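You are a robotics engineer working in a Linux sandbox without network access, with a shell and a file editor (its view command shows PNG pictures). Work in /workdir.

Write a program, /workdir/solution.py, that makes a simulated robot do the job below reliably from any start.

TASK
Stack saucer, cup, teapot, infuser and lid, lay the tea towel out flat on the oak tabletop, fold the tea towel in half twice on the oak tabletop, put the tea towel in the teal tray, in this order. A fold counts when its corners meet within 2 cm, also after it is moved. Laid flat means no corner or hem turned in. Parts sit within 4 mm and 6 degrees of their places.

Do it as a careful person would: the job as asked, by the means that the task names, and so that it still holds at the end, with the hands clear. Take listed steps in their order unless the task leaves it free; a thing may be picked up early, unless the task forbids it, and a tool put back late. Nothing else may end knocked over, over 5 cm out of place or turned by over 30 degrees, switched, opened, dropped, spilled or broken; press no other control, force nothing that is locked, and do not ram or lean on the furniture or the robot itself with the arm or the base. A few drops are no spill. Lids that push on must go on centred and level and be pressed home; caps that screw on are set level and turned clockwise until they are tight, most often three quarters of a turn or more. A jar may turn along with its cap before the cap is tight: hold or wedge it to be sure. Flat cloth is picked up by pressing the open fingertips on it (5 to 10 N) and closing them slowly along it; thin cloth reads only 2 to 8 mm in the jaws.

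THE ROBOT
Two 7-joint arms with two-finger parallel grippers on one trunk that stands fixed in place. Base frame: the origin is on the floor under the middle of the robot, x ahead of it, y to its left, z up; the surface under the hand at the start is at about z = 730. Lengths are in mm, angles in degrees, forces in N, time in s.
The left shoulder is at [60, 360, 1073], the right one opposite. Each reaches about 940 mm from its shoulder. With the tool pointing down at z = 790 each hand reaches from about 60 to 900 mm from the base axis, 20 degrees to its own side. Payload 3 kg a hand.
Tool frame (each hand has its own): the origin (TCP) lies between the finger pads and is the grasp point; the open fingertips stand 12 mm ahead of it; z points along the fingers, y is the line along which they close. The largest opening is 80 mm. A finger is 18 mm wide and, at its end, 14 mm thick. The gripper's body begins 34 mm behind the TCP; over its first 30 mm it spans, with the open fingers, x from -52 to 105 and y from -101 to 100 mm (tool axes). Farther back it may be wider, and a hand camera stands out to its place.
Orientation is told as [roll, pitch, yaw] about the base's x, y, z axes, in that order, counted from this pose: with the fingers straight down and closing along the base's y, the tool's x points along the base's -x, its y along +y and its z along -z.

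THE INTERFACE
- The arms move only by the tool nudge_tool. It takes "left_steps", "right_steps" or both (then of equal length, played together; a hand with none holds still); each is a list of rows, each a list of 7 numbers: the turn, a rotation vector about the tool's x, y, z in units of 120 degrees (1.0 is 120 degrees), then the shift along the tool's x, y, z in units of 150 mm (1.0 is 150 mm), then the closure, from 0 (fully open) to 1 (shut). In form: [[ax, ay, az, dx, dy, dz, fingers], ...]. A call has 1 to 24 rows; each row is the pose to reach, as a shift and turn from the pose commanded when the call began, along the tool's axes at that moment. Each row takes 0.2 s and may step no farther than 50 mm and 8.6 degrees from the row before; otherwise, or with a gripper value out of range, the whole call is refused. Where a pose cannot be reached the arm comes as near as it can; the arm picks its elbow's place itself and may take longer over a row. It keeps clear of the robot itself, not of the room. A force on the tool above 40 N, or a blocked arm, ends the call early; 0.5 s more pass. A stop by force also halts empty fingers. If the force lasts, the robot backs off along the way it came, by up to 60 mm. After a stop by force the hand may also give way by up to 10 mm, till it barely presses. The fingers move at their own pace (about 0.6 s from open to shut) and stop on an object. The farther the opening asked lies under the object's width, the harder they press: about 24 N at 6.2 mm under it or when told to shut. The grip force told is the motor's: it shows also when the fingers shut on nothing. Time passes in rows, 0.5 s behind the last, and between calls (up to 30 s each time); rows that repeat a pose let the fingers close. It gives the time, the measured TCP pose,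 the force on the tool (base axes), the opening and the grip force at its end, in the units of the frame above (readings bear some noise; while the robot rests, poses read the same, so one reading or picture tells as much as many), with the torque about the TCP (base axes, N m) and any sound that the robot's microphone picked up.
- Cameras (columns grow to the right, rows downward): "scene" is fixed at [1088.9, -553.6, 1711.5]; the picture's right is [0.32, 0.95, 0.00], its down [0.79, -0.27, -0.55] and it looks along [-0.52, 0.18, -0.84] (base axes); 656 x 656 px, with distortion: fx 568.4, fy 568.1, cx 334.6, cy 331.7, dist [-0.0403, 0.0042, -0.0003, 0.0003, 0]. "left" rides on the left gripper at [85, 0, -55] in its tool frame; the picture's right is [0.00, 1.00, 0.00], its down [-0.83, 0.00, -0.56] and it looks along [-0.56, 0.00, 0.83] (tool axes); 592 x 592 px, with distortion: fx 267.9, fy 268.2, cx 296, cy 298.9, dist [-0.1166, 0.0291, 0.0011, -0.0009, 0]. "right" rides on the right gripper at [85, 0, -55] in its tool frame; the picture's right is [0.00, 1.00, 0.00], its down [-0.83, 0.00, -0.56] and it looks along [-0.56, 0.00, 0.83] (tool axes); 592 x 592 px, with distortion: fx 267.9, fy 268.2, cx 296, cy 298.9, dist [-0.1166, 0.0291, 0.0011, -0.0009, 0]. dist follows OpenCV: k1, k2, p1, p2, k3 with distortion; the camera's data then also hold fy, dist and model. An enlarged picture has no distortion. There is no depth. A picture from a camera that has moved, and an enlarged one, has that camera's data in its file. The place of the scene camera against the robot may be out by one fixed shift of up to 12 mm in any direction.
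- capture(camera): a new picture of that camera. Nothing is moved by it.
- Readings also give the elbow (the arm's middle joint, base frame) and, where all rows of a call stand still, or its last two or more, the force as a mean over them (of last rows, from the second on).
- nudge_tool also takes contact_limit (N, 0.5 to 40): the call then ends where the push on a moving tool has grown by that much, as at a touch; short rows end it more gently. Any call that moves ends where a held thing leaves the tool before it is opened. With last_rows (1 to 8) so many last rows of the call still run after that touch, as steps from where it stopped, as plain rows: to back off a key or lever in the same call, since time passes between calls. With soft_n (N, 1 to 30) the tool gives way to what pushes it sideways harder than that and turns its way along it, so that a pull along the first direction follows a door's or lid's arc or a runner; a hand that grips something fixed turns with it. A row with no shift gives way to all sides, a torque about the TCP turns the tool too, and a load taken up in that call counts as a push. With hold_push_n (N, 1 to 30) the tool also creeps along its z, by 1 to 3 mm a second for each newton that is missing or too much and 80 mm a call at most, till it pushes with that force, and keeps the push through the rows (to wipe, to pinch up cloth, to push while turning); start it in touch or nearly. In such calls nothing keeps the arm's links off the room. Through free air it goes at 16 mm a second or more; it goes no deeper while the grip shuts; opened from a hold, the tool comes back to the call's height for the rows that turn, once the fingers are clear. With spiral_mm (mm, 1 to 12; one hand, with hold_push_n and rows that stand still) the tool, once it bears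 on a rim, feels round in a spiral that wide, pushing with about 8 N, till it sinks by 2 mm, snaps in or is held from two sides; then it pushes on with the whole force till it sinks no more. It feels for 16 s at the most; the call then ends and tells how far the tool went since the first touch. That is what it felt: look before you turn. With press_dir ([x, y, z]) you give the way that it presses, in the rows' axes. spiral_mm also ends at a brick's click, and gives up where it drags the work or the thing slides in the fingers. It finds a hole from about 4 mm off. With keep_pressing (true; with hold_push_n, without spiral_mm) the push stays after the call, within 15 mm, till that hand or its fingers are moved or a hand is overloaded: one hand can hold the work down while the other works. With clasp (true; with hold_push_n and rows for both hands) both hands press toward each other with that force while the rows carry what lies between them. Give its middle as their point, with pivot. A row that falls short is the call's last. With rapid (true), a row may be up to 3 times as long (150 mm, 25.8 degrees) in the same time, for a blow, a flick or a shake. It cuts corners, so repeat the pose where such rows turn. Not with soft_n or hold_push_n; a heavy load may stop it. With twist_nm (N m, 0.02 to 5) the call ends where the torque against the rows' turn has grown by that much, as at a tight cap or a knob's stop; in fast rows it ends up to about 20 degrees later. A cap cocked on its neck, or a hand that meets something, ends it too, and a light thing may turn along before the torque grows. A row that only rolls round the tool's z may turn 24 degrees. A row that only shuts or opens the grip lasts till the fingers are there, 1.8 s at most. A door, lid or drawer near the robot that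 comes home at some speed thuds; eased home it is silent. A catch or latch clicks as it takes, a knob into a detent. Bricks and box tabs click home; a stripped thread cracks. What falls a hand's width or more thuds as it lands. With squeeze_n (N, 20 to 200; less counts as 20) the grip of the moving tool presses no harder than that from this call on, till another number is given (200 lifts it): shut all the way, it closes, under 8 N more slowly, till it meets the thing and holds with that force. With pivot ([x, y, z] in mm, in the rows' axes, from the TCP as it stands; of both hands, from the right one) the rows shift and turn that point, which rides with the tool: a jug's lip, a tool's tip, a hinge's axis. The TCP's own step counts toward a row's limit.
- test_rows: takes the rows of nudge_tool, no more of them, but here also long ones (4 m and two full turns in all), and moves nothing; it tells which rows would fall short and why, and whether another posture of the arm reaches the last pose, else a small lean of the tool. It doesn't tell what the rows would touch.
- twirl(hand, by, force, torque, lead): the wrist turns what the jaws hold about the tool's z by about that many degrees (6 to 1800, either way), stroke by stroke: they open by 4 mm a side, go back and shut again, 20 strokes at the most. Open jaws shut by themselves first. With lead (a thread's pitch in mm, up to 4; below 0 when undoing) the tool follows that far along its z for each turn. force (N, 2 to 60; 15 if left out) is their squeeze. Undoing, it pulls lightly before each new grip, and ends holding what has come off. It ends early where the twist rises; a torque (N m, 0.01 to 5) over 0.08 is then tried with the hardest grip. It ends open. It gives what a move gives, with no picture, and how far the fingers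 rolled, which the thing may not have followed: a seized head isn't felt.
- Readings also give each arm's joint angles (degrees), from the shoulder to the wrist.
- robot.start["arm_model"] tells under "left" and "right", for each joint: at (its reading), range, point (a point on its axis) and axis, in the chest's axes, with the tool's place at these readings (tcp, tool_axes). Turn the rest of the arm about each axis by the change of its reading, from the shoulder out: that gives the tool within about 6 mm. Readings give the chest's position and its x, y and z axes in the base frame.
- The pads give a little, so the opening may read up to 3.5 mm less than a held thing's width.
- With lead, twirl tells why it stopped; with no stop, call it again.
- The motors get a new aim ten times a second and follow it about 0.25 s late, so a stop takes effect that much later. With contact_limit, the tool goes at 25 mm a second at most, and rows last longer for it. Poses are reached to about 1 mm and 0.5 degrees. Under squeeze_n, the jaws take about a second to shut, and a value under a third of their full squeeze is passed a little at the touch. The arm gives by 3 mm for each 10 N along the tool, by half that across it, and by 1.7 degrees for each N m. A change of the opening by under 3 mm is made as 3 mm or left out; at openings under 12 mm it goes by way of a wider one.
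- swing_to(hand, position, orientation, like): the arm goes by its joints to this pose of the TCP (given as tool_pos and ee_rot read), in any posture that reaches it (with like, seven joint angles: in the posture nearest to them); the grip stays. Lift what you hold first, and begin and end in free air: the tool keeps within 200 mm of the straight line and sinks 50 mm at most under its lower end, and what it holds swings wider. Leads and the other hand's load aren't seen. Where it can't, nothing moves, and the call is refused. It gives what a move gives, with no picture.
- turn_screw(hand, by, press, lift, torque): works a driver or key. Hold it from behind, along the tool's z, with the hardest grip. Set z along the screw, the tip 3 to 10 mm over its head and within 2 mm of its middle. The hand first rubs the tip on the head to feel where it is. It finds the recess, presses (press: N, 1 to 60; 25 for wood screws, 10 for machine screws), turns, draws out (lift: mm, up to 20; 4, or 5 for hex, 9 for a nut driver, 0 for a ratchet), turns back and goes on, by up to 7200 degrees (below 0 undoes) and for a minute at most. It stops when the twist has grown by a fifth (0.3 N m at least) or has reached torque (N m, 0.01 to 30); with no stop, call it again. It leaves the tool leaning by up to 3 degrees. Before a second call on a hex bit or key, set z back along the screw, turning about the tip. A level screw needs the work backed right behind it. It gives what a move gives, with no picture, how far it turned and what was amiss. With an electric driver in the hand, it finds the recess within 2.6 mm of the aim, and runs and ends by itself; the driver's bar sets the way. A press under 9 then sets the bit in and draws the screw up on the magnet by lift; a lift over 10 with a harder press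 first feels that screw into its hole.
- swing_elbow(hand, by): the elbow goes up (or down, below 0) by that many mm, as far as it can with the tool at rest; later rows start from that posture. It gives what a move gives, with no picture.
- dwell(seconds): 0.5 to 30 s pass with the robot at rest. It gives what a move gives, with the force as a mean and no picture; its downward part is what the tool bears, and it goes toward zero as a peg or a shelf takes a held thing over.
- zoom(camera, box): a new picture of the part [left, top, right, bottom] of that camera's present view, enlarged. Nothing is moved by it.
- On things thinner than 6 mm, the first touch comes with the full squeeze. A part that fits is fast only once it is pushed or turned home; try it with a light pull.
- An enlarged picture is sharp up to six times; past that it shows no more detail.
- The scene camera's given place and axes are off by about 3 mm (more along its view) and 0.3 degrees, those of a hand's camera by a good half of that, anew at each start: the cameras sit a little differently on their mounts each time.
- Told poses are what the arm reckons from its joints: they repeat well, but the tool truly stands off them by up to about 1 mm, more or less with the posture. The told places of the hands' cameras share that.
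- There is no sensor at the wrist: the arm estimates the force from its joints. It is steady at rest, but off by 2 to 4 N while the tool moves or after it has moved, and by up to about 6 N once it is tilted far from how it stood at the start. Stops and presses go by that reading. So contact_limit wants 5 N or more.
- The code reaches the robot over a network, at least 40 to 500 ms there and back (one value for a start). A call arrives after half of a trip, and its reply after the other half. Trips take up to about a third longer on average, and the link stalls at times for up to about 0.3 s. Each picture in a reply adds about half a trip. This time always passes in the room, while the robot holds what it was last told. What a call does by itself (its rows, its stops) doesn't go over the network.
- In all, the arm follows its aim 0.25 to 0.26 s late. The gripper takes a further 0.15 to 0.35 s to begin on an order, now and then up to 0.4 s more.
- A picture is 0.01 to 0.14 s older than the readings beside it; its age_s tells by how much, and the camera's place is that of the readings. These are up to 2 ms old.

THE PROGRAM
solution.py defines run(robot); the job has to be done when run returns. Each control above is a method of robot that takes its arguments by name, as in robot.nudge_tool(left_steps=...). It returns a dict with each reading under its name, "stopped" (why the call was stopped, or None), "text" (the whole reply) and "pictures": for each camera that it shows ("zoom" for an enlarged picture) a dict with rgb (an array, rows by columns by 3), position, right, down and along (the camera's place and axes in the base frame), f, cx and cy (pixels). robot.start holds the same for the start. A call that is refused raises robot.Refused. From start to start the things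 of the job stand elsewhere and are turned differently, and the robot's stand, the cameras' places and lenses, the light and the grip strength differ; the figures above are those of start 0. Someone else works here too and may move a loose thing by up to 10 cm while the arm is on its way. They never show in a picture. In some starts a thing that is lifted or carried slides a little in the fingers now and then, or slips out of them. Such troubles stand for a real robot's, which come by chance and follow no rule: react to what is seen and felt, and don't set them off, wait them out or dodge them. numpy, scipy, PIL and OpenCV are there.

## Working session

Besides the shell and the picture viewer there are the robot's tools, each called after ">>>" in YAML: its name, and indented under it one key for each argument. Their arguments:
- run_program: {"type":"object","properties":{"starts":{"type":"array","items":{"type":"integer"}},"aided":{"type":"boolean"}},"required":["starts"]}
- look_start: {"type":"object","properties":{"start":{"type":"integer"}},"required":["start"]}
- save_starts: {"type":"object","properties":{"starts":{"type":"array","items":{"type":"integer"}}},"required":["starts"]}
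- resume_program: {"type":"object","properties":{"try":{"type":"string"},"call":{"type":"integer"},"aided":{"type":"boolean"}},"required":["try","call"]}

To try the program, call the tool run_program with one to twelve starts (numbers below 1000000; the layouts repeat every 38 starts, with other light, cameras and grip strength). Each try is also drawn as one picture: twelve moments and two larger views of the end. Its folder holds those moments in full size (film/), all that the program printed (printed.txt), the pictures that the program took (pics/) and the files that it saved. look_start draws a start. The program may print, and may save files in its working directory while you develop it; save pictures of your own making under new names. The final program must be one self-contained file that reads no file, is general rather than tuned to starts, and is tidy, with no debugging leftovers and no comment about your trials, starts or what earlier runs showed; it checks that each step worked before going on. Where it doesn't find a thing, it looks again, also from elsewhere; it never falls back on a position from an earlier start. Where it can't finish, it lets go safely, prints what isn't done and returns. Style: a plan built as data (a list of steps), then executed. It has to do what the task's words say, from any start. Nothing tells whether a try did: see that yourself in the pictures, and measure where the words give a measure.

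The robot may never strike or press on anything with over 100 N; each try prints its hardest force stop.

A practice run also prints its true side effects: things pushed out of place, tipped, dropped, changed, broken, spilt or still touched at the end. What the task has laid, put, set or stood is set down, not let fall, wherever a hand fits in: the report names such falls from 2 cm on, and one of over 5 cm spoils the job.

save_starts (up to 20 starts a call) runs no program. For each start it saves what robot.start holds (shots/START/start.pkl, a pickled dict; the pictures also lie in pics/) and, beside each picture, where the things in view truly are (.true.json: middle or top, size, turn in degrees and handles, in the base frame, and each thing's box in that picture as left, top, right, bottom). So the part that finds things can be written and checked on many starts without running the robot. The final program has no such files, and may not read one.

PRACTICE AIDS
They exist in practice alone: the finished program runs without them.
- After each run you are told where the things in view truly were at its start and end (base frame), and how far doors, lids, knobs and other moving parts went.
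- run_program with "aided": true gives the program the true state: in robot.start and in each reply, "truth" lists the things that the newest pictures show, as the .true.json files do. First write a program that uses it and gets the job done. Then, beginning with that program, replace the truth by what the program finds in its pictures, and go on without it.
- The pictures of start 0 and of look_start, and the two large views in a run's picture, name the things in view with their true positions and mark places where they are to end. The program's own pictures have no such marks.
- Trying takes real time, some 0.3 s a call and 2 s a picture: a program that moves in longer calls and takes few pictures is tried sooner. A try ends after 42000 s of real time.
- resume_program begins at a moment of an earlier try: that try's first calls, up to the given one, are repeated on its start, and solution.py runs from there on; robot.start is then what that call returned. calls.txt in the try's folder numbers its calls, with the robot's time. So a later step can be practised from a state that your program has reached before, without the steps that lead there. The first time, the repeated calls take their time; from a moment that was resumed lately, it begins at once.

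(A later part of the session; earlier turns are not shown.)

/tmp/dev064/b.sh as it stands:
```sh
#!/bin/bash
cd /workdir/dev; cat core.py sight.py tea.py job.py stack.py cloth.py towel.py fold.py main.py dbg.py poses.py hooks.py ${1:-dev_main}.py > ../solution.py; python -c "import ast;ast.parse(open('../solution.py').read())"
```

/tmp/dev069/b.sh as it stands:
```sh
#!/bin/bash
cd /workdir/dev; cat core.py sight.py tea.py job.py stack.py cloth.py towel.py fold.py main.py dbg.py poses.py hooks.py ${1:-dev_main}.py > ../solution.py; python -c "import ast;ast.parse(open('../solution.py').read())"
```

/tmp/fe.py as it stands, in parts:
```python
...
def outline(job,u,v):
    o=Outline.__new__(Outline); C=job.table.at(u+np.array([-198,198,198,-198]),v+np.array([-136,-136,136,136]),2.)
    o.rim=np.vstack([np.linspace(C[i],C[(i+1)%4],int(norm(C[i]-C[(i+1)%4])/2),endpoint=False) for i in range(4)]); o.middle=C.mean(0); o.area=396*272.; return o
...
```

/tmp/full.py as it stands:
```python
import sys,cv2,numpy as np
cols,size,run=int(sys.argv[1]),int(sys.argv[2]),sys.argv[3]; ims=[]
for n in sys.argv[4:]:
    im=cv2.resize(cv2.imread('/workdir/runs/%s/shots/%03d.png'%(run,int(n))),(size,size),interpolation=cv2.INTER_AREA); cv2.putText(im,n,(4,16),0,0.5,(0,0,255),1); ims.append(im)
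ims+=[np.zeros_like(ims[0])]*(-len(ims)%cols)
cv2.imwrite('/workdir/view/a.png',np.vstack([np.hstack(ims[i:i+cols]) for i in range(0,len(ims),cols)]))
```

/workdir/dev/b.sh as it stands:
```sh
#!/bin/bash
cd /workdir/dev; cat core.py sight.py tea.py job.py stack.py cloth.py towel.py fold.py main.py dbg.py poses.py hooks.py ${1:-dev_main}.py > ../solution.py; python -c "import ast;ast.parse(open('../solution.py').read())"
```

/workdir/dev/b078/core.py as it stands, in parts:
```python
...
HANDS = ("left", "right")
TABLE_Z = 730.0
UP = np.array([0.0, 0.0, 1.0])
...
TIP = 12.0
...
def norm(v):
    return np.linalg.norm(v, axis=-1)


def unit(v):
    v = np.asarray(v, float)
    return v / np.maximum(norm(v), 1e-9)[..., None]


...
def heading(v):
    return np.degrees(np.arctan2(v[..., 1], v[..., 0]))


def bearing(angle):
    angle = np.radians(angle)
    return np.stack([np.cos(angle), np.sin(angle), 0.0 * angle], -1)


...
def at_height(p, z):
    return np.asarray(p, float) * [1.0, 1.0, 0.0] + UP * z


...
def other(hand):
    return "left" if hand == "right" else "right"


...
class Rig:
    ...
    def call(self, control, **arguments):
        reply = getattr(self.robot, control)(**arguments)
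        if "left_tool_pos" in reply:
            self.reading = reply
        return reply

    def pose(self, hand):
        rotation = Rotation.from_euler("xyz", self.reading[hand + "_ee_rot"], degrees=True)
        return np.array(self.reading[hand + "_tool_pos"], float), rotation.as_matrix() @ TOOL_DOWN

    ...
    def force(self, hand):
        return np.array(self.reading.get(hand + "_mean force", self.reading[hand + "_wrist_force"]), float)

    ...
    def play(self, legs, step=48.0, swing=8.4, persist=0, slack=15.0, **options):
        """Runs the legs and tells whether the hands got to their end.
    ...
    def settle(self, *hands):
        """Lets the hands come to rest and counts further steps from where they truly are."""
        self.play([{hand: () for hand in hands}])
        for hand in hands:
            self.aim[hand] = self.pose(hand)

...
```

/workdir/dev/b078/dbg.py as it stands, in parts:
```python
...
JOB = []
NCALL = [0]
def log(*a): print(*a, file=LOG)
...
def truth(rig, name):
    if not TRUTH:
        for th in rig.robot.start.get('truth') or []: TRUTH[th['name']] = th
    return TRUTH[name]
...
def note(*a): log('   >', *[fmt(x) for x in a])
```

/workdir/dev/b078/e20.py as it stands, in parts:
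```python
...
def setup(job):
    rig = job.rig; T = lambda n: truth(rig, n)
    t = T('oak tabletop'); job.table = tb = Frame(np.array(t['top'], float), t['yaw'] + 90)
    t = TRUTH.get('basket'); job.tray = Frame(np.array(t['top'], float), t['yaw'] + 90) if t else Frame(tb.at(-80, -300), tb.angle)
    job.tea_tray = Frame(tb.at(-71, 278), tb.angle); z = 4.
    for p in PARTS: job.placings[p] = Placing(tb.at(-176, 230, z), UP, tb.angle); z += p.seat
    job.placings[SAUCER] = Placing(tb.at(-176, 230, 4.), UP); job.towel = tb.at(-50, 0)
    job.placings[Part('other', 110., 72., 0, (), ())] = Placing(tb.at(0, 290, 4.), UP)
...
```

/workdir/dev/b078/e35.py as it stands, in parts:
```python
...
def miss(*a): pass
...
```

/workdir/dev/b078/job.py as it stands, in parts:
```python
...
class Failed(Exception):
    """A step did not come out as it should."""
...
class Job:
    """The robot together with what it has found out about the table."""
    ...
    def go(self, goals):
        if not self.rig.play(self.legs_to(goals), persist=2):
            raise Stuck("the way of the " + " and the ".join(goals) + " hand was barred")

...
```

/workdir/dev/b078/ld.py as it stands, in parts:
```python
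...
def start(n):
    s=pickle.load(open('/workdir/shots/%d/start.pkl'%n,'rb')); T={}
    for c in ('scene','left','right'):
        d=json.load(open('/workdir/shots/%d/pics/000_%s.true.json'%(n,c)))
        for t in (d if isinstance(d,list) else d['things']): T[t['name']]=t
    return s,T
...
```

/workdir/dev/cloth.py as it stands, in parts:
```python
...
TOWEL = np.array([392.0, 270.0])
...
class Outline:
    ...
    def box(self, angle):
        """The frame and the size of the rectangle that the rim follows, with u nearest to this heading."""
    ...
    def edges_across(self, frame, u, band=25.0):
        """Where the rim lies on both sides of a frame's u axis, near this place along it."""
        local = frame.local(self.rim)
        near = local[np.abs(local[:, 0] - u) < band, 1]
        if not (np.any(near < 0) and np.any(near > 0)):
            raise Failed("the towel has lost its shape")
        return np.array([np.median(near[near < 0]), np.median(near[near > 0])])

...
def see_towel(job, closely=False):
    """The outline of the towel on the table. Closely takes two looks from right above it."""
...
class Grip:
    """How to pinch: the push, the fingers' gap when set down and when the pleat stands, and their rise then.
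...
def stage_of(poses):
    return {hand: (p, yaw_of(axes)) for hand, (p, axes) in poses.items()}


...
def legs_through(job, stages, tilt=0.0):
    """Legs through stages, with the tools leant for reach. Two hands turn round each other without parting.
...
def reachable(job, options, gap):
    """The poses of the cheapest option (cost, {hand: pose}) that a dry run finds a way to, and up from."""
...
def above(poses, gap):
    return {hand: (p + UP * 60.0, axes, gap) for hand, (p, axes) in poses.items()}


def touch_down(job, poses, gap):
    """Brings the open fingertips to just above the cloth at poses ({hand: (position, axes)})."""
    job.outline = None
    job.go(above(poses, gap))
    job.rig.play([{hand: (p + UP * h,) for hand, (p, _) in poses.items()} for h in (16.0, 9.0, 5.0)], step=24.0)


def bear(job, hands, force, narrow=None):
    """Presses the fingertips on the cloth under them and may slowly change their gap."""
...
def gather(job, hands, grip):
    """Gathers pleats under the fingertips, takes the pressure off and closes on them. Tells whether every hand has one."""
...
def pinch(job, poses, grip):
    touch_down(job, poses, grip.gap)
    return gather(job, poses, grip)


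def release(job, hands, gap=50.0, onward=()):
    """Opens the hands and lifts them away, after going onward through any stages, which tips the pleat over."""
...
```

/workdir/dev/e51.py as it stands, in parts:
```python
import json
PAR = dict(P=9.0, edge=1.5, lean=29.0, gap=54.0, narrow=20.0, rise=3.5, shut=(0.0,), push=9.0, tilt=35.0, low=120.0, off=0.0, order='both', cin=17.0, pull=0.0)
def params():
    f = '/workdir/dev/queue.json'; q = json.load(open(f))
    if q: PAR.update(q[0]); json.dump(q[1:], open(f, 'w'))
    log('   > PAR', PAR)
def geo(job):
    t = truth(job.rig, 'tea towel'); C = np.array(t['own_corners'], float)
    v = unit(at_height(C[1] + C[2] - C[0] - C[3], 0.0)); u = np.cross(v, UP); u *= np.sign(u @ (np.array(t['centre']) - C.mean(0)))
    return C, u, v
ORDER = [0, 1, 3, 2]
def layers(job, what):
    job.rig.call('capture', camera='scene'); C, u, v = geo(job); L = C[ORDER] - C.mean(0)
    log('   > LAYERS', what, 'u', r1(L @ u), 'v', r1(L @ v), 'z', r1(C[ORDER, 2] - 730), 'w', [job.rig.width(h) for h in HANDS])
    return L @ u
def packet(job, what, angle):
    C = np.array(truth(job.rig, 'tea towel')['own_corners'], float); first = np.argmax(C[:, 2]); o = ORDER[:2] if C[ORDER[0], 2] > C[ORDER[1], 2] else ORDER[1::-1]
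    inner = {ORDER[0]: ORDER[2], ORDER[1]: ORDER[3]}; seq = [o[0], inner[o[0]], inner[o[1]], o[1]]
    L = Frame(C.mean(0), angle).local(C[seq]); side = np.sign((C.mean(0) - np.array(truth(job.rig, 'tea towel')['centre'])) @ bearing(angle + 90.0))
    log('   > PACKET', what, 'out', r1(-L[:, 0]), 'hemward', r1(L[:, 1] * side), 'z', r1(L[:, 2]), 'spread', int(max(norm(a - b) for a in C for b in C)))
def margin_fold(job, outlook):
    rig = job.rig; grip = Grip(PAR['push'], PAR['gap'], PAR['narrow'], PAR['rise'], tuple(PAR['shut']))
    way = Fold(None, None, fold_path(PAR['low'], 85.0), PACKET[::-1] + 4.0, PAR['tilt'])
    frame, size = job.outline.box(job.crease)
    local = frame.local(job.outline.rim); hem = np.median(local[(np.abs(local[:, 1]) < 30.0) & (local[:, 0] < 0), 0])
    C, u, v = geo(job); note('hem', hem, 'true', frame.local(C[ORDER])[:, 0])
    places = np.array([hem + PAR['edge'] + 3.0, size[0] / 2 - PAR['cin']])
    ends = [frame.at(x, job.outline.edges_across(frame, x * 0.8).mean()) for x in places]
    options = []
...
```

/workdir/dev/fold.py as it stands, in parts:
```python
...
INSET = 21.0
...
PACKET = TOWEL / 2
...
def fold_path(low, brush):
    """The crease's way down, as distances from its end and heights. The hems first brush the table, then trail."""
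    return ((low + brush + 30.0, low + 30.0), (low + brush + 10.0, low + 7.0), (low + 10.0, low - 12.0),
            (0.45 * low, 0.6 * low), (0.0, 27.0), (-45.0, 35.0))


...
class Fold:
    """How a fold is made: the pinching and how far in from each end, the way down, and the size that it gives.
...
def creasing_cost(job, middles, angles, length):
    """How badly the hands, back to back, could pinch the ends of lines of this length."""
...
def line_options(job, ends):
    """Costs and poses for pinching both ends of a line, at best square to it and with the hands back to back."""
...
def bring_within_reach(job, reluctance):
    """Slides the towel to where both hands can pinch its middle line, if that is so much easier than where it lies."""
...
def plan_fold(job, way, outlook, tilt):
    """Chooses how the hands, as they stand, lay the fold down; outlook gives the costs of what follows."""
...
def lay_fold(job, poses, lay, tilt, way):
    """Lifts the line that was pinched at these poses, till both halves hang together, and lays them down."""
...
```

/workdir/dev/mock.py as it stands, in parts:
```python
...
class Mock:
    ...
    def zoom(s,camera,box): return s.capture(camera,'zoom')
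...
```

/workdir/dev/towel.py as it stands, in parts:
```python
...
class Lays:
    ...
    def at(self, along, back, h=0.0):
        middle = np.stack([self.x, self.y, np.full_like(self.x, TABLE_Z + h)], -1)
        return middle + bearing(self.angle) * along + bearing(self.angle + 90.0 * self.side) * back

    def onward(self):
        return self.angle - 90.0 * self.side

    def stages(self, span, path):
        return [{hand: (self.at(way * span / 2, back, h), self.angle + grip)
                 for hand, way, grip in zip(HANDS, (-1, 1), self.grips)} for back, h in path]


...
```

```bash
cd /workdir; cat > /tmp/lz.sh <<'E'
#!/bin/bash
grep -E "> (PAR|LAYERS|PACKET|hem|reach|tilt)|zoom|Trace|Error|Failed|Stuck" /workdir/runs/$1_*/log.txt | awk '/^#/{printf "%s:%s ",$1,$3; next}{print}' | cut -c1-${2:-230}
E
chmod +x /tmp/lz.sh; /tmp/lz.sh 087
```

```text
   > PAR {'P': 9.0, 'edge': 1.5, 'lean': 29.0, 'gap': 54.0, 'narrow': 20.0, 'rise': 3.5, 'shut': (0.0,), 'push': 9.0, 'tilt': 35.0, 'low': 120.0, 'off': 0.0, 'order': 'both', 'cin': 17.0, 'pull': 0.0}
   > LAYERS start u [-2.5, -2.2, 2.5, 2.2] v [-138.4, 135.4, -136.5, 139.5] z [5.0, 1.0, 1.0, 1.0] w [54.0, 53.8]
   > reach 0 0.01 ((r [-69.3, -27.1] 2.28 0.08))
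   > LAYERS start u [-2.1, -2.5, 2.1, 2.5] v [-137.4, 135.1, -136.2, 138.4] z [5.0, 1.0, 1.0, 1.0] w [80.0, 79.8]
   > reach 0 0.00 ((r [-55.9, -26.1] 2.44 0.08))
   > LAYERS slid u [-2.2, -2.2, 2.2, 2.2] v [-136.9, 134.2, -135.6, 138.3] z [5.0, 1.0, 1.0, 1.0] w [80.0, 79.8]
   > hem -98.76 true [-96.9, -97.9, -92.7, -93.5]
   > reach 0 112.96 ((l [27.4, -21.6] -177.08 0.08) (r [-149.7, -30.6] -177.08 30.00))
   > tilt 35.00
#35:right #39:right    > LAYERS gathered u [-0.4, -1.1, 0.4, 1.1] v [-138.0, 135.2, -135.9, 138.6] z [6.0, 1.0, 1.0, 1.0] w [19.0, 19.5]
#45:right    > LAYERS shut u [0.7, -1.1, -0.7, 1.1] v [-138.9, 135.7, -136.0, 139.2] z [6.0, 2.0, 1.0, 1.0] w [2.0, 0.0]
#48:right    > LAYERS hang u [-1.8, 2.2, 1.8, -2.2] v [-99.5, 92.1, -105.9, 113.3] z [3.0, 3.0, 1.0, 1.0] w [2.0, 0.0]
   > PACKET down out [30.8, 59.0, -54.1, -35.7] hemward [-56.2, -39.2, 49.9, 45.6] z [9.0, 9.0, 1.0, 3.0] spread 144
   > PACKET fold out [30.9, 59.9, -54.6, -36.2] hemward [-56.4, -40.1, 50.4, 46.1] z [6.0, 3.0, 1.0, 3.0] spread 146
```

```bash
cd /workdir; python /tmp/full.py 4 450 087_start620 35 39 45 48; sed -n '/^#34/,/^#48/p' runs/087_start620/log.txt | cut -c1-260 | grep -v capture
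```

```text
#34 nudge_tool L[4] [715.0, 117.6, 749.3] [-0.4, -0.1, -132.0] F[-0.1, -0.5, -1.1] w54.2/0 R[4] [596.2, -13.2, 751.2] [0.1, 29.8, -132.1] F[-0.5, -1.6, 1.0] w54.0/0 t=535.3 real=2 
#35 zoom right real=1 
#36 nudge_tool L[14] [717.3, 117.7, 745.5] [0.4, 0.2, -132.1] F[-0.85, -1.32, 8.08] w18.0/0 q[23,53,-3,87,4,39,-114] t=539.9 real=17 STOP stopped in row 14 (left hand): the held thing left the tool; the commanded pose is now the measured one
#37 nudge_tool L[1] [714.8, 117.5, 745.5] [0.0, 0.0, -132.1] F[0.9, -2.5, 0.9] w19.0/0 t=541.4 real=5 
#38 nudge_tool R[14] [595.6, -13.3, 745.5] [0.0, 30.1, -132.1] F[-2.23, -2.63, 8.04] w19.5/2 q[19,47,6,117,-34,-14,-170] t=546.9 real=17 
#39 zoom right real=6 
   > LAYERS gathered u [-0.4, -1.1, 0.4, 1.1] v [-138.0, 135.2, -135.9, 138.6] z [6.0, 1.0, 1.0, 1.0] w [19.0, 19.5]
#41 nudge_tool L[1] [714.7, 117.4, 745.5] [0.0, 0.0, -132.1] F[0.99, -2.04, 0.88] w19.0/0 R[1] [595.6, -13.3, 745.5] [0.0, 30.1, -132.1] F[-2.57, -2.83, 8.94] w19.5/1 t=548.1 real=3 
#42 nudge_tool L[2] [714.0, 117.5, 748.6] [-0.1, 0.0, -132.1] F[1.0, -1.6, -1.3] w19.0/0 R[2] [595.3, -13.5, 748.3] [0.0, 30.0, -132.2] F[-0.1, -2.2, 0.2] w19.0/0 t=549.1 real=4 
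#43 nudge_tool L[1] [714.1, 117.5, 748.8] [-0.1, 0.0, -132.1] F[0.89, -1.65, -1.25] w19.0/0 R[1] [595.2, -13.4, 748.4] [0.0, 30.0, -132.2] F[-0.25, -2.19, 0.33] w19.0/0 t=550.0 real=3 
#44 nudge_tool L[5] [714.6, 117.4, 749.2] [-0.1, 0.0, -132.1] F[1.31, -0.99, -1.3] w2.0/28 R[5] [596.2, -13.3, 749.1] [0.0, 30.0, -132.2] F[-0.45, -1.77, 0.07] w0.0/27 t=552.8 real=9 
#45 zoom right real=1 
   > LAYERS shut u [0.7, -1.1, -0.7, 1.1] v [-138.9, 135.7, -136.0, 139.2] z [6.0, 2.0, 1.0, 1.0] w [2.0, 0.0]
#47 nudge_tool L[5] [714.4, 118.5, 885.0] [0.1, -19.8, -132.2] F[-0.4, -0.2, -2.0] w2.0/28 R[5] [596.4, -12.9, 885.6] [0.4, 19.6, -132.1] F[-1.5, -0.8, 0.3] w0.0/28 t=554.9 real=6 
#48 zoom right real=1 
```

View /workdir/view/a.png

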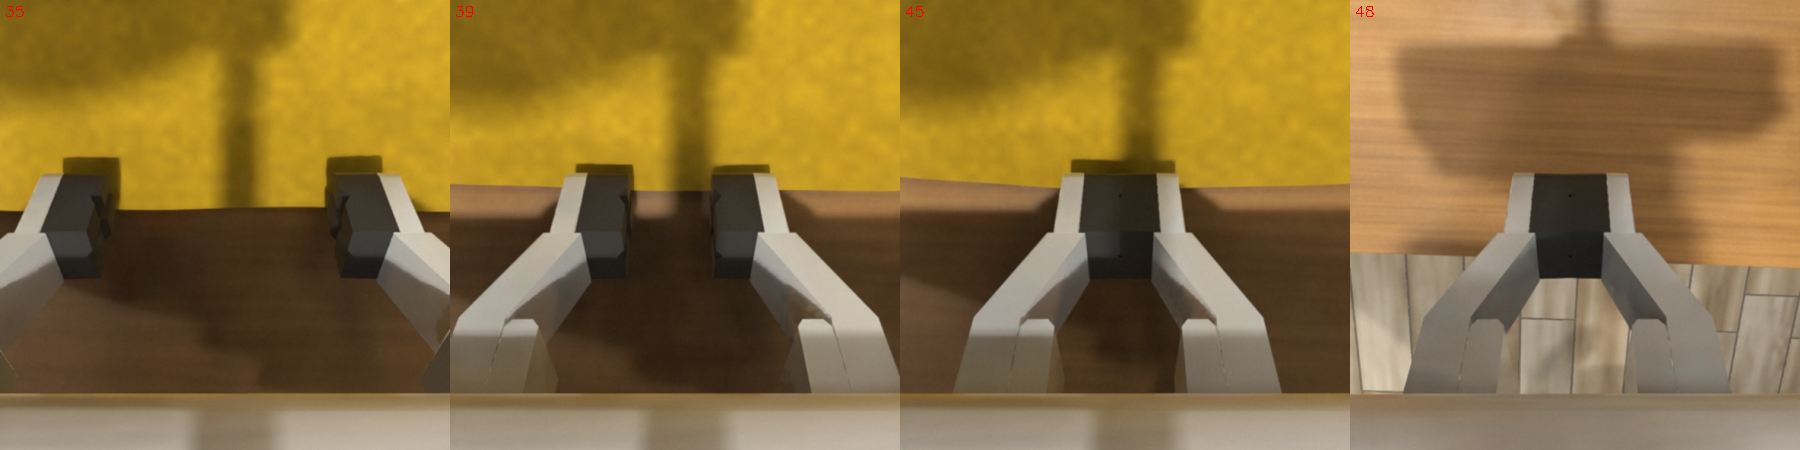

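```bash
cd /workdir; for s in 652 670 674 681 665; do awk -v s=$s '/^#/{n=$1} /STEP fold the tea towel in half [0-9]/{print s, n, $0; exit}' runs/086_start$s/log.txt; done; grep -n "> flat" runs/086_start652/log.txt | head -2 | cut -c1-250; sed -n '118,128p' runs/086_start652/calls.txt | cut -c1-120; grep -c . runs/086_start652/calls.txt;  python - <<'E'
import re
src=open('/workdir/dev/e51.py').read()
head=src[:src.index('def margin_fold')]
head=head.replace("PAR = dict(P=9.0, edge=1.5,","PAR = dict(shift=7.5, edge=4.0,")
open('/workdir/dev/e52.py','w').write(head+'''def first_fold(job):
    way = Fold(None, (INSET, INSET), fold_path(194.0, 55.0), TOWEL / (2, 1) + 4.0, 35.0); grip = Grip(9.0, 50.0, 18.0, 3.1, (3.1,))
    def outlook(middles, creases):
        return np.minimum(creasing_cost(job, middles, creases, PACKET[0]), 80.0) + 10.0 * bearing(creases) @ job.table.u + 10.0
    job.crease = job.table.angle + 90.0
    bring_within_reach(job, 160.0)
    frame, size = job.outline.box(job.crease)
    places = (size[0] / 2 - np.array(way.insets)) * (-1.0, 1.0)
    ends = [frame.at(u, job.outline.edges_across(frame, u * 0.8).mean()) for u in places]
    poses = reachable(job, line_options(job, ends), grip.gap); job.go(above(poses, grip.gap))
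    for tilt in (way.tilt, 28.0, 12.0):
        with suppress(Stuck):
            lay = plan_fold(job, way, outlook, tilt); break
    back = bearing(heading(poses["right"][0] - poses["left"][0]) + 90.0 * lay.side)
    poses = {h: (p + back * PAR['shift'], a) for h, (p, a) in poses.items()}
    if not pinch(job, poses, grip): raise Failed('thin')
    job.crease = float(lay.onward()); lay_fold(job, poses, lay, tilt, way); job.towel = lay.at(0.0, way.size[0] / 2 - 20.0)
    job.outline = see_towel(job, closely=True); miss(job, 'fold1'); note('size', job.outline.box(job.crease)[1], 'tilt', tilt)
    C = np.array(truth(job.rig, 'tea towel')['own_corners'], float); _, u, v = geo(job)
    ORDER[:] = [0, 1, 3, 2] if ((C[:2] - C[2:]) @ u).sum() > 0 else [3, 2, 0, 1]; layers(job, 'fold1')
def margin_fold(job, outlook):
    rig = job.rig; grip = Grip(PAR['push'], PAR['gap'], PAR['narrow'], PAR['rise'], tuple(PAR['shut']))
    way = Fold(None, None, fold_path(PAR['low'], 85.0), PACKET[::-1] + 4.0, PAR['tilt'])
    frame, size = job.outline.box(job.crease)
    local = frame.local(job.outline.rim); hem = np.median(local[(np.abs(local[:, 1]) < 30.0) & (local[:, 0] < 0), 0])
    C, u, v = geo(job); note('hem', hem, 'true', frame.local(C[ORDER])[:, 0])
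    places = np.array([hem + PAR['edge'] + 3.0, size[0] / 2 - PAR['cin']])
    ends = [frame.at(x, job.outline.edges_across(frame, np.clip(x * 0.8, -60, 99)).mean()) for x in places]
    options = []
    for cost, poses in line_options(job, ends):
        hand = min(HANDS, key=lambda h: norm((poses[h][0] - ends[0])[:2])); p, axes = poses[hand]; s = axes[:, 2] @ frame.u
        if s > np.sin(np.radians(PAR['lean'] - 1)):
            options.append((cost, {**poses, hand: (p + frame.u * (9.0 * np.sqrt(1 - s * s) - TIP * s - 3.0), axes)}))
    poses = reachable(job, options, grip.gap); hemh = min(HANDS, key=lambda h: norm((poses[h][0] - ends[0])[:2]))
    job.go(above(poses, grip.gap))
    for tilt in (way.tilt, 28.0, 12.0):
        with suppress(Stuck):
            lay = plan_fold(job, way, outlook, tilt); break
    note('tilt', tilt)
    look = lambda: rig.zoom(hemh, rig.pose(hemh)[0] + rig.pose(hemh)[1][:, 2] * 8.0, 45.0)
    back = bearing(heading(poses["right"][0] - poses["left"][0]) + 90.0 * lay.side)
    poses = {h: (p + back * PAR['off'], a) for h, (p, a) in poses.items()}
    touch_down(job, poses, grip.gap); look()
    if PAR['narrow'] > 1:
        bear(job, [hemh], grip.push, grip.narrow); look(); layers(job, 'gathered'); rig.settle(hemh)
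        risen = {hemh: (rig.aim[hemh][0] + UP * grip.rise,)}
        rig.play([{hemh: (risen[hemh][0] + UP * 0.4 * np.clip(rig.force(hemh)[2], 0.0, grip.push),), 'rows': 2}]); rig.settle(hemh)
        for gap in grip.shut:
            rig.play([risen, {hemh: (None, None, gap), 'rows': 3}, {hemh: ()}], persist=2)
            if rig.reading[hemh + "_finger_force"] > 3.0: break
    else:
        bear(job, [hemh], grip.push, 0.01); rig.gap[hemh] = 0.0; rig.settle(hemh)
    look(); layers(job, 'shut')
    gather(job, [other(hemh)], Grip(9.0, 54.0, 20.0, 3.5, (5.3, 2.3), 3.3)); layers(job, 'both')
    job.crease = float(lay.onward())
    lift = {hand: (at_height(p, TABLE_Z + way.path[0][1] + 5.0), yaw) for hand, (p, yaw) in stage_of(poses).items()}
    line = unit(lift["right"][0] - lift["left"][0]); lift = {h: (p + line * s * PAR['pull'] / 2, y) for s, (h, (p, y)) in zip((-1, 1), ((h, lift[h]) for h in HANDS))}
    *stages, tipping = lay.stages(norm(lift["left"][0] - lift["right"][0]), way.path)
    rig.play(legs_through(job, [lift]), step=28.0, persist=4, slack=28.0); look(); layers(job, 'hang'); miss(job, 'hang')
    rig.play(legs_through(job, [lift] + stages, tilt * lay.side), step=28.0, persist=4, slack=28.0); miss(job, 'down'); packet(job, 'down', job.crease)
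    release(job, HANDS, 24.0, [tipping]); job.towel = lay.at(0.0, way.size[0] / 2 - 20.0)
    job.outline = see_towel(job, closely=True); miss(job, 'fold'); packet(job, 'fold', job.crease)
def peek(job, way): pass
def run(robot):
    try:
        job = Job(robot); JOB.append(job); setup(job); rig = job.rig; params()
        robot.start['pictures'].update({h: rig.call('capture', camera=h)['pictures'][h] for h in HANDS})
        job.towel = at_height(np.array(truth(rig, 'tea towel')['centre'], float), TABLE_Z)
        job.outline = see_towel(job, closely=True)
        C = np.array(truth(rig, 'tea towel')['own_corners'], float)
        if norm(C[0] - C[3]) > 100:
            first_fold(job); bring_within_reach(job, 60.0)
        else:
            _, u, v = geo(job); job.crease = heading(u); ORDER[:] = [0, 1, 3, 2] if ((C[:2] - C[2:]) @ u).sum() > 0 else [3, 2, 0, 1]
        note('hem MARK', NCALL[0]); layers(job, 'start')
        margin_fold(job, partial(boarding_cost, job))
    except Exception:
        import traceback; log(traceback.format_exc())
''')
E
bash dev/b.sh e52
```

```text
652 #115    > STEP fold the tea towel in half 182.10 507
670 #115    > STEP fold the tea towel in half 189.60 467
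674 #118    > STEP fold the tea towel in half 185.40 574
681 #124    > STEP fold the tea towel in half 207.50 566
665 #122    > STEP fold the tea towel in half 225.20 625
138:   > flat [-78.7, -25.4, 0.0] 0.08 [398.9, 274.4] [6.9, 1.7, 2.8, 2.6] 4.57 [8.0, 3.8, 2.9, 2.5] TRUE[[-275,-161,1],[-280,110,1],[116,115,1],[118,-162,1]] 0.99
597:   > flat [-78.8, -21.7, 0.0] 0.07 [399.1, 273.0] [7.6, 0.7, 0.9, 3.7] 6.21 [6.2, 2.0, 2.9, 3.3] TRUE[[116,118,1],[121,-158,2],[-274,-154,4],[-281,116,1]] 1.0
118 188.8 s nudge_tool
119 190.3 s swing_elbow
120 190.4 s test_rows
121 191.2 s nudge_tool
122 192.6 s nudge_tool
123 199.0 s nudge_tool
124 204.4 s nudge_tool
125 205.2 s nudge_tool
126 206.2 s nudge_tool
127 207.1 s nudge_tool
128 208.9 s nudge_tool
571
```

```bash
cd /workdir; sed -n '113,117p' runs/086_start652/calls.txt
```

```text
113 179.1 s capture
114 182.1 s nudge_tool
115 182.2 s capture
116 183.2 s test_rows
117 183.8 s test_rows
```

>>> resume_program:
  try: "086_start652"
  call: 115
  aided: true

```text
start 652: the program ran to its end; ended at 324 s after 78 calls; force stops 0; side effects: none; picture: runs/088_start652/film.png
truly, at the start (base frame, mm): blue-rimmed saucer middle [434.0, 172.0, 741.0], turned -89.0 degrees; wide teacup middle [569.0, 175.0, 759.0], turned 91.0 degrees; little teapot middle [655.0, 253.0, 770.0], turned -89.0 degrees; tea infuser middle [501.0, 297.0, 758.0], turned -89.0 degrees; teapot lid middle [414.0, 295.0, 748.0], turned -89.0 degrees; tea towel middle [521.0, -57.0, 752.0], its own corners [[472.0, -55.0, 740.0], [448.0, -132.0, 733.0], [526.0, -87.0, 789.0], [573.0, 68.0, 731.0]], 25% lying open; oak tabletop top [611.0, -50.0, 730.0], turned -90.0 degrees; basket top [524.0, -345.0, 734.0], turned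 -85.0 degrees; teal tray middle [524.0, -345.0, 747.0], turned -85.0 degrees; wooden tea tray middle [538.0, 223.0, 737.0], turned -89.0 degrees; cover board middle [790.0, -288.0, 607.0], turned -90.0 degrees
truly, at the end (base frame, mm): blue-rimmed saucer middle [434.0, 172.0, 741.0], turned -89.0 degrees; wide teacup middle [569.0, 175.0, 759.0], turned 91.0 degrees; little teapot middle [655.0, 253.0, 770.0], turned -89.0 degrees; tea infuser middle [501.0, 297.0, 758.0], turned -89.0 degrees; teapot lid middle [414.0, 295.0, 748.0], turned -89.0 degrees; tea towel middle [563.0, -131.0, 737.0], its own corners [[489.0, -32.0, 731.0], [494.0, -26.0, 731.0], [517.0, -108.0, 731.0], [443.0, -166.0, 731.0]], 34% lying open; oak tabletop top [611.0, -50.0, 730.0], turned -90.0 degrees; basket top [524.0, -345.0, 734.0], turned -85.0 degrees; teal tray middle [524.0, -345.0, 747.0], turned -85.0 degrees
truly, parts that move: coffee mill drawer slides from 0 (shut) to 70 (open) mm: -0 at the start, -0 to -0 on the way, -0 at the end; coffee mill crank turns from 0 (shut) to 360 (open) degrees: -0 at the start, -0 to -0 on the way, -0 at the end
```

```bash
cd /workdir; /tmp/lz.sh 088; grep -E "> (size|MISS)" runs/088*/log.txt | cut -c1-170; python /tmp/full.py 5 380 088_start652 $(grep "zoom" runs/088*/log.txt | awk '{print substr($1,2)}' | tr '\n' ' ')
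```

```text
   > PAR {'shift': 7.5, 'edge': 4.0, 'lean': 29.0, 'gap': 54.0, 'narrow': 20.0, 'rise': 3.5, 'shut': (0.0,), 'push': 9.0, 'tilt': 35.0, 'low': 120.0, 'off': 0.0, 'order': 'both', 'cin': 17.0, 'pull': 0.0}
   > reach 0 20.84 ((l [-78.2, 90.9] -89.66 0.08) (r [-76.9, -141.2] -269.66 6.00))
   > reach 0 20.65 ((l [-78.9, 90.9] -89.75 0.08) (r [-77.8, -141.2] -269.75 6.00))
   > LAYERS fold1 u [1.0, 2.5, -1.0, -2.5] v [-138.5, 137.5, -136.5, 137.5] z [1.0, 1.0, 2.0, 2.0] w [80.1, 80.1]
   > reach 0 32.75 ((l [10.2, -22.3] -180.46 12.00) (r [-146.8, -21.0] -0.46 0.08))
   > hem MARK 38
   > LAYERS start u [1.0, 2.5, -1.0, -2.5] v [-138.5, 137.5, -136.5, 137.5] z [1.0, 1.0, 2.0, 2.0] w [80.1, 80.1]
   > hem -98.98 true [-94.6, -95.8, -96.6, -100.8]
   > reach 0 81.43 ((l [-161.5, -20.8] -180.37 30.00) (r [14.2, -21.9] -180.37 12.00))
   > tilt 35.00
#47:left #49:left    > LAYERS gathered u [1.0, 2.0, -1.0, -2.0] v [-121.8, 120.2, -118.7, 120.3] z [1.0, 1.0, 2.0, 2.0] w [20.0, 53.9]
#55:left    > LAYERS shut u [3.0, 3.0, -3.0, -3.0] v [-128.3, 126.7, -116.2, 117.8] z [1.0, 1.0, 3.0, 1.0] w [2.2, 53.9]
   > LAYERS both u [2.9, 3.5, -2.9, -3.5] v [-132.3, 129.7, -119.2, 121.8] z [1.0, 1.0, 3.0, 1.0] w [2.2, 5.5]
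#64:left    > LAYERS hang u [33.5, 38.6, -33.5, -38.6] v [-71.2, 56.9, 1.9, 12.4] z [1.0, 1.0, 21.0, 19.0] w [2.2, 5.5]
   > PACKET down out [-23.2, -22.2, -16.8, 62.3] hemward [-32.1, 53.1, 48.3, -69.2] z [1.0, 1.0, 1.0, 1.0] spread 148
   > PACKET fold out [-23.7, -22.7, -16.3, 62.8] hemward [-32.2, 52.9, 48.4, -69.1] z [1.0, 1.0, 1.0, 1.0] spread 149
   > MISS down [[-1,-136,2],[-3,138,2],[2,138,1],[1,-138,1]] f1 [3,5] max 276 top 26 w [3.3, 3.3] t 227.2
   > MISS fold1 [[-1,-136,2],[-3,138,2],[2,138,1],[1,-138,1]] f1 [3,5] max 276 top 12 w [] t 241.7
   > size [199.0, 279.2] tilt 35.00
   > MISS hang [[-33,8,21],[-36,19,19],[48,49,1],[21,-76,1]] f1 [101,91] max 128 top 160 w [2.2, 5.5] t 293.7
   > MISS down [[17,48,1],[22,53,1],[23,-32,1],[-62,-69,1]] f1 [142,85] max 148 top 36 w [2.2, 5.3] t 300.5
   > MISS fold [[16,48,1],[23,53,1],[24,-32,1],[-63,-69,1]] f1 [142,85] max 149 top 34 w [] t 324.2
```

View /workdir/view/a.png

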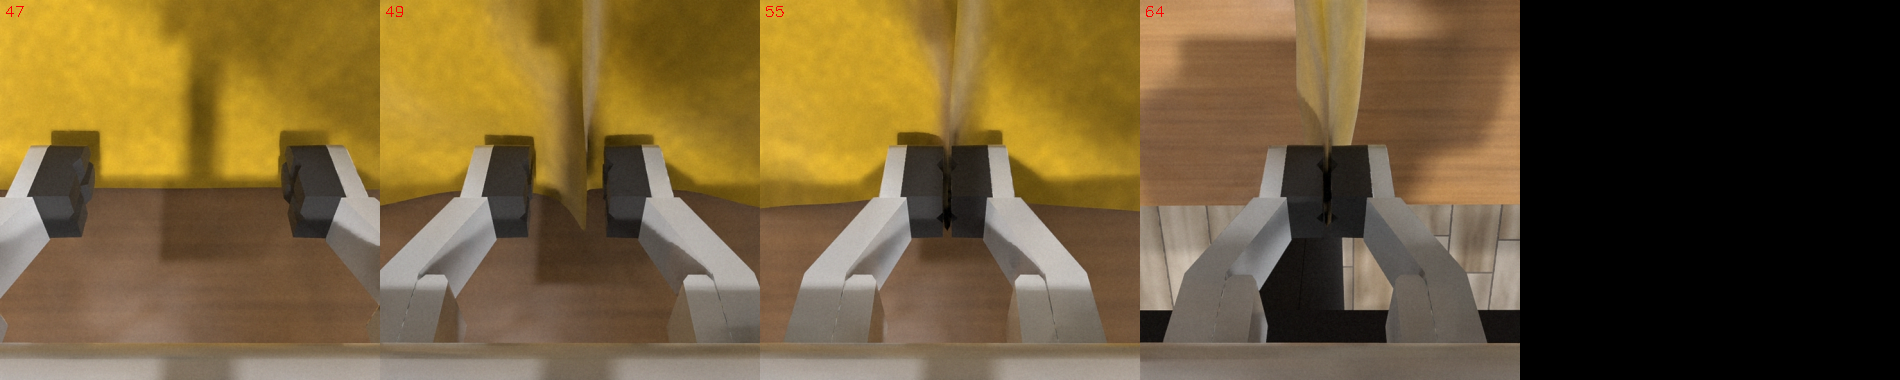

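```bash
cd /workdir; sed -n '1,60p' runs/088*/log.txt | grep -E "nudge|gathered|pinch|choose|convey" | cut -c1-250 | sed -n '4,22p'; sed -n '152,154p' runs/088*/calls.txt; sed -i 's/ORDER\[:\] = \[0, 1, 3, 2\] if ((C\[:2\] - C\[2:\]) @ u).sum() > 0 else \[3, 2, 0, 1\]/ORDER[:] = [0, 1, 3, 2] if C[:2, 2].sum() > C[2:, 2].sum() else [3, 2, 0, 1]/' dev/e52.py; bash dev/b.sh e52; echo '[{"narrow":0,"edge":8,"gap":60},{"narrow":0,"edge":14,"gap":60}]' > dev/queue.json
```

```text
#10 nudge_tool R[12] [285.3, -628.0, 1091.7] [0.0, -0.2, -50.0] F[-0.2, -1.4, -0.2] w79.9/0 q[-62,-38,11,150,7,67,-6] t=196.6 real=3 
#14 nudge_tool L[21] [531.7, 40.8, 835.9] [-0.1, 0.0, -89.8] F[0.4, 0.1, 0.8] w49.9/0 q[22,26,11,123,-9,33,-50] R[21] [533.5, -189.7, 806.0] [0.0, 6.0, 90.1] F[0.6, 0.3, -0.4] w49.9/0 q[18,22,2,134,-14,26,-57] t=203.9 real=3 
#15 nudge_tool L[2] [531.5, 41.1, 802.1] [-0.1, 0.0, -89.7] F[-0.2, -0.3, 0.5] w49.9/0 R[2] [533.0, -189.6, 806.3] [0.0, 6.0, 90.1] F[0.7, 0.5, -1.0] w49.9/0 t=205.0 real=1 
   > choose lay the fold down 49.85 16.48 0 ((l [65.0, 96.0, 35.0] -89) (r [65.0, -136.0, 35.0] 90))
#17 nudge_tool L[5] [523.9, 41.6, 802.3] [-0.2, 0.0, -89.7] F[0.7, -0.7, 0.4] w49.9/0 R[5] [525.9, -189.3, 806.3] [0.0, 6.0, 90.1] F[0.1, -0.7, -1.0] w49.9/0 t=207.0 real=1 
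#18 nudge_tool L[4] [524.2, 40.7, 747.7] [-0.1, 0.0, -89.7] F[0.5, -0.5, 1.8] w49.9/0 R[4] [525.5, -189.8, 751.3] [0.0, 6.0, 90.1] F[-1.1, -1.2, -2.0] w49.9/0 t=208.4 real=2 
#19 nudge_tool L[14] [524.8, 40.0, 744.2] [0.1, 0.0, -89.7] F[0.36, 0.23, 7.92] w17.8/1 q[25,37,8,121,-13,22,-46] R[14] [526.9, -189.8, 744.5] [0.0, 5.5, 90.2] F[-0.78, -0.17, 8.02] w17.6/0 q[19,31,0,133,-17,19,-55] t=212.8 real=13 
   > gathered TRUE[[-254,-165,1],[-263,109,1],[101,115,1],[106,-161,1]] 0.92
#20 nudge_tool L[1] [524.8, 40.0, 744.2] [0.1, 0.0, -89.7] F[1.19, 0.15, 9.01] w17.8/0 R[1] [526.8, -189.8, 744.6] [-0.1, 5.5, 90.2] F[0.22, 1.23, 8.02] w17.6/0 t=213.6 real=2 
#21 nudge_tool L[2] [523.8, 40.8, 746.9] [-0.1, 0.0, -89.7] F[0.9, -0.7, 0.0] w17.8/0 R[2] [525.7, -190.8, 746.4] [0.2, 5.7, 90.3] F[-0.5, -0.1, 0.2] w17.6/0 t=214.7 real=3 
#22 nudge_tool L[1] [523.8, 40.9, 747.1] [-0.1, 0.0, -89.7] F[0.7, -1.05, 0.11] w17.8/0 R[1] [525.7, -190.6, 746.6] [0.2, 5.7, 90.3] F[-0.54, -0.19, 0.28] w17.6/0 t=215.5 real=3 
#23 nudge_tool L[5] [524.9, 39.6, 747.4] [-0.1, 0.0, -89.7] F[0.26, -0.03, 0.08] w3.3/0 R[5] [526.5, -188.8, 747.7] [0.2, 5.7, 90.3] F[0.03, -0.38, -0.55] w3.3/1 t=218.7 real=11 
   > pinch 3.10 ((3.30 0.30) (3.30 0.80)) TRUE[[-255,-165,1],[-264,109,1],[94,114,1],[96,-163,1]] 0.92
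#24 nudge_tool L[8] [525.6, 40.8, 958.7] [-0.2, 0.0, -89.7] F[-0.4, 1.0, -0.9] w3.3/1 q[19,11,16,122,-4,47,-53] R[8] [525.1, -190.4, 958.5] [-0.1, 0.0, 90.3] F[-0.6, -0.4, -2.3] w3.3/0 q[8,0,12,137,0,43,-70] t=220.9 real=8 
   > convey TRUE[[-84,-161,32],[-99,110,32],[-77,112,30],[-72,-160,30]] 0.06
#25 nudge_tool L[21] [579.2, 45.3, 810.7] [-29.3, -0.1, -90.2] F[-0.5, 0.4, 0.0] w3.3/1 q[17,46,13,89,4,72,-64] R[21] [578.2, -186.1, 810.1] [28.7, 0.2, 89.7] F[-2.4, -1.3, -1.2] w3.3/0 q[9,37,8,104,3,67,-75] t=225.8 real=18 
#26 nudge_tool L[3] [631.0, 45.3, 756.8] [-20.0, 0.0, -90.2] F[-0.4, 0.9, 0.6] w3.3/1 R[3] [631.0, -185.8, 756.5] [19.9, 0.2, 89.9] F[-1.9, -1.7, -1.5] w3.3/0 t=227.2 real=6 
   > convey TRUE[[-166,-157,2],[-168,117,2],[-163,117,1],[-164,-159,1]] 0.5
#27 nudge_tool L[1] [630.7, 45.4, 756.8] [-20.0, 0.0, -90.2] F[-0.43, 0.97, 0.74] w24.4/0 R[1] [630.9, -185.8, 756.6] [19.9, 0.2, 89.9] F[-1.73, -1.65, -1.03] w24.2/0 t=228.4 real=6 
152 242.1 s capture
153 248.6 s test_rows
154 248.7 s capture
```

>>> resume_program:
  try: "088_start652"
  call: 153
  aided: true

```text
start 652: the program ran to its end; ended at 325 s after 49 calls; force stops 0; side effects: none; picture: runs/089_start652/film.png
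truly, at the start (base frame, mm): blue-rimmed saucer middle [434.0, 172.0, 741.0], turned -89.0 degrees; wide teacup middle [569.0, 175.0, 759.0], turned 91.0 degrees; little teapot middle [655.0, 253.0, 770.0], turned -89.0 degrees; tea infuser middle [501.0, 297.0, 758.0], turned -89.0 degrees; teapot lid middle [414.0, 295.0, 748.0], turned -89.0 degrees; tea towel middle [521.0, -57.0, 752.0], its own corners [[472.0, -55.0, 740.0], [448.0, -132.0, 733.0], [526.0, -87.0, 789.0], [573.0, 68.0, 731.0]], 25% lying open; oak tabletop top [611.0, -50.0, 730.0], turned -90.0 degrees; basket top [524.0, -345.0, 734.0], turned -85.0 degrees; teal tray middle [524.0, -345.0, 747.0], turned -85.0 degrees; wooden tea tray middle [538.0, 223.0, 737.0], turned -89.0 degrees; cover board middle [790.0, -288.0, 607.0], turned -90.0 degrees
truly, at the end (base frame, mm): blue-rimmed saucer middle [434.0, 172.0, 741.0], turned -89.0 degrees; wide teacup middle [569.0, 175.0, 759.0], turned 91.0 degrees; little teapot middle [655.0, 253.0, 770.0], turned -89.0 degrees; tea infuser middle [501.0, 297.0, 758.0], turned -89.0 degrees; teapot lid middle [414.0, 295.0, 748.0], turned -89.0 degrees; tea towel middle [560.0, -113.0, 738.0], its own corners [[469.0, -31.0, 731.0], [504.0, 6.0, 734.0], [525.0, -79.0, 731.0], [440.0, -169.0, 731.0]], 35% lying open; oak tabletop top [611.0, -50.0, 730.0], turned -90.0 degrees; basket top [524.0, -345.0, 734.0], turned -85.0 degrees; teal tray middle [524.0, -345.0, 747.0], turned -85.0 degrees
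truly, parts that move: coffee mill drawer slides from 0 (shut) to 70 (open) mm: -0 at the start, -0 to -0 on the way, -0 at the end
```

```bash
cd /workdir; cat > /tmp/z.sh <<'E'
#!/bin/bash
cd /workdir; /tmp/lz.sh $1 | grep -v "PAR\|hem MARK"; d=$(basename runs/$1_*); python /tmp/full.py 4 ${2:-450} $d $(grep -E "zoom (left|right)" runs/$d/log.txt | awk '{print substr($1,2)}' | tr '\n' ' ')
E
chmod +x /tmp/z.sh; /tmp/z.sh 089
```

```text
   > LAYERS start u [-1.0, -2.5, 1.0, 2.5] v [-136.5, 137.5, -138.5, 137.5] z [2.0, 2.0, 1.0, 1.0] w [80.1, 80.1]
   > hem -99.08 true [-96.5, -101.0, -94.5, -96.0]
   > reach 10 111.71 ((l [-157.5, -20.6] -171.43 30.00) (r [14.3, -21.9] -180.43 20.00))
   > tilt 35.00
#22:left #25:left    > LAYERS shut u [-2.0, -2.0, 2.0, 2.0] v [-107.0, 110.0, -116.0, 113.0] z [2.0, 2.0, 1.0, 1.0] w [3.5, 59.8]
   > LAYERS both u [-2.5, -1.0, 2.5, 1.0] v [-110.0, 113.0, -119.0, 116.0] z [2.0, 2.0, 1.0, 1.0] w [3.5, 4.2]
#35:left    > LAYERS hang u [-30.0, -39.9, 30.0, 39.9] v [-17.3, 23.3, -84.5, 78.6] z [9.0, 37.0, 1.0, 1.0] w [2.0, 4.2]
   > PACKET down out [-40.2, -35.6, 69.8, 6.1] hemward [66.1, -20.7, -85.6, 40.2] z [5.0, 1.0, 1.0, 1.0] spread 187
   > PACKET fold out [-38.1, -36.3, 69.1, 5.3] hemward [66.7, -20.9, -85.8, 40.0] z [4.0, 1.0, 1.0, 1.0] spread 186
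```

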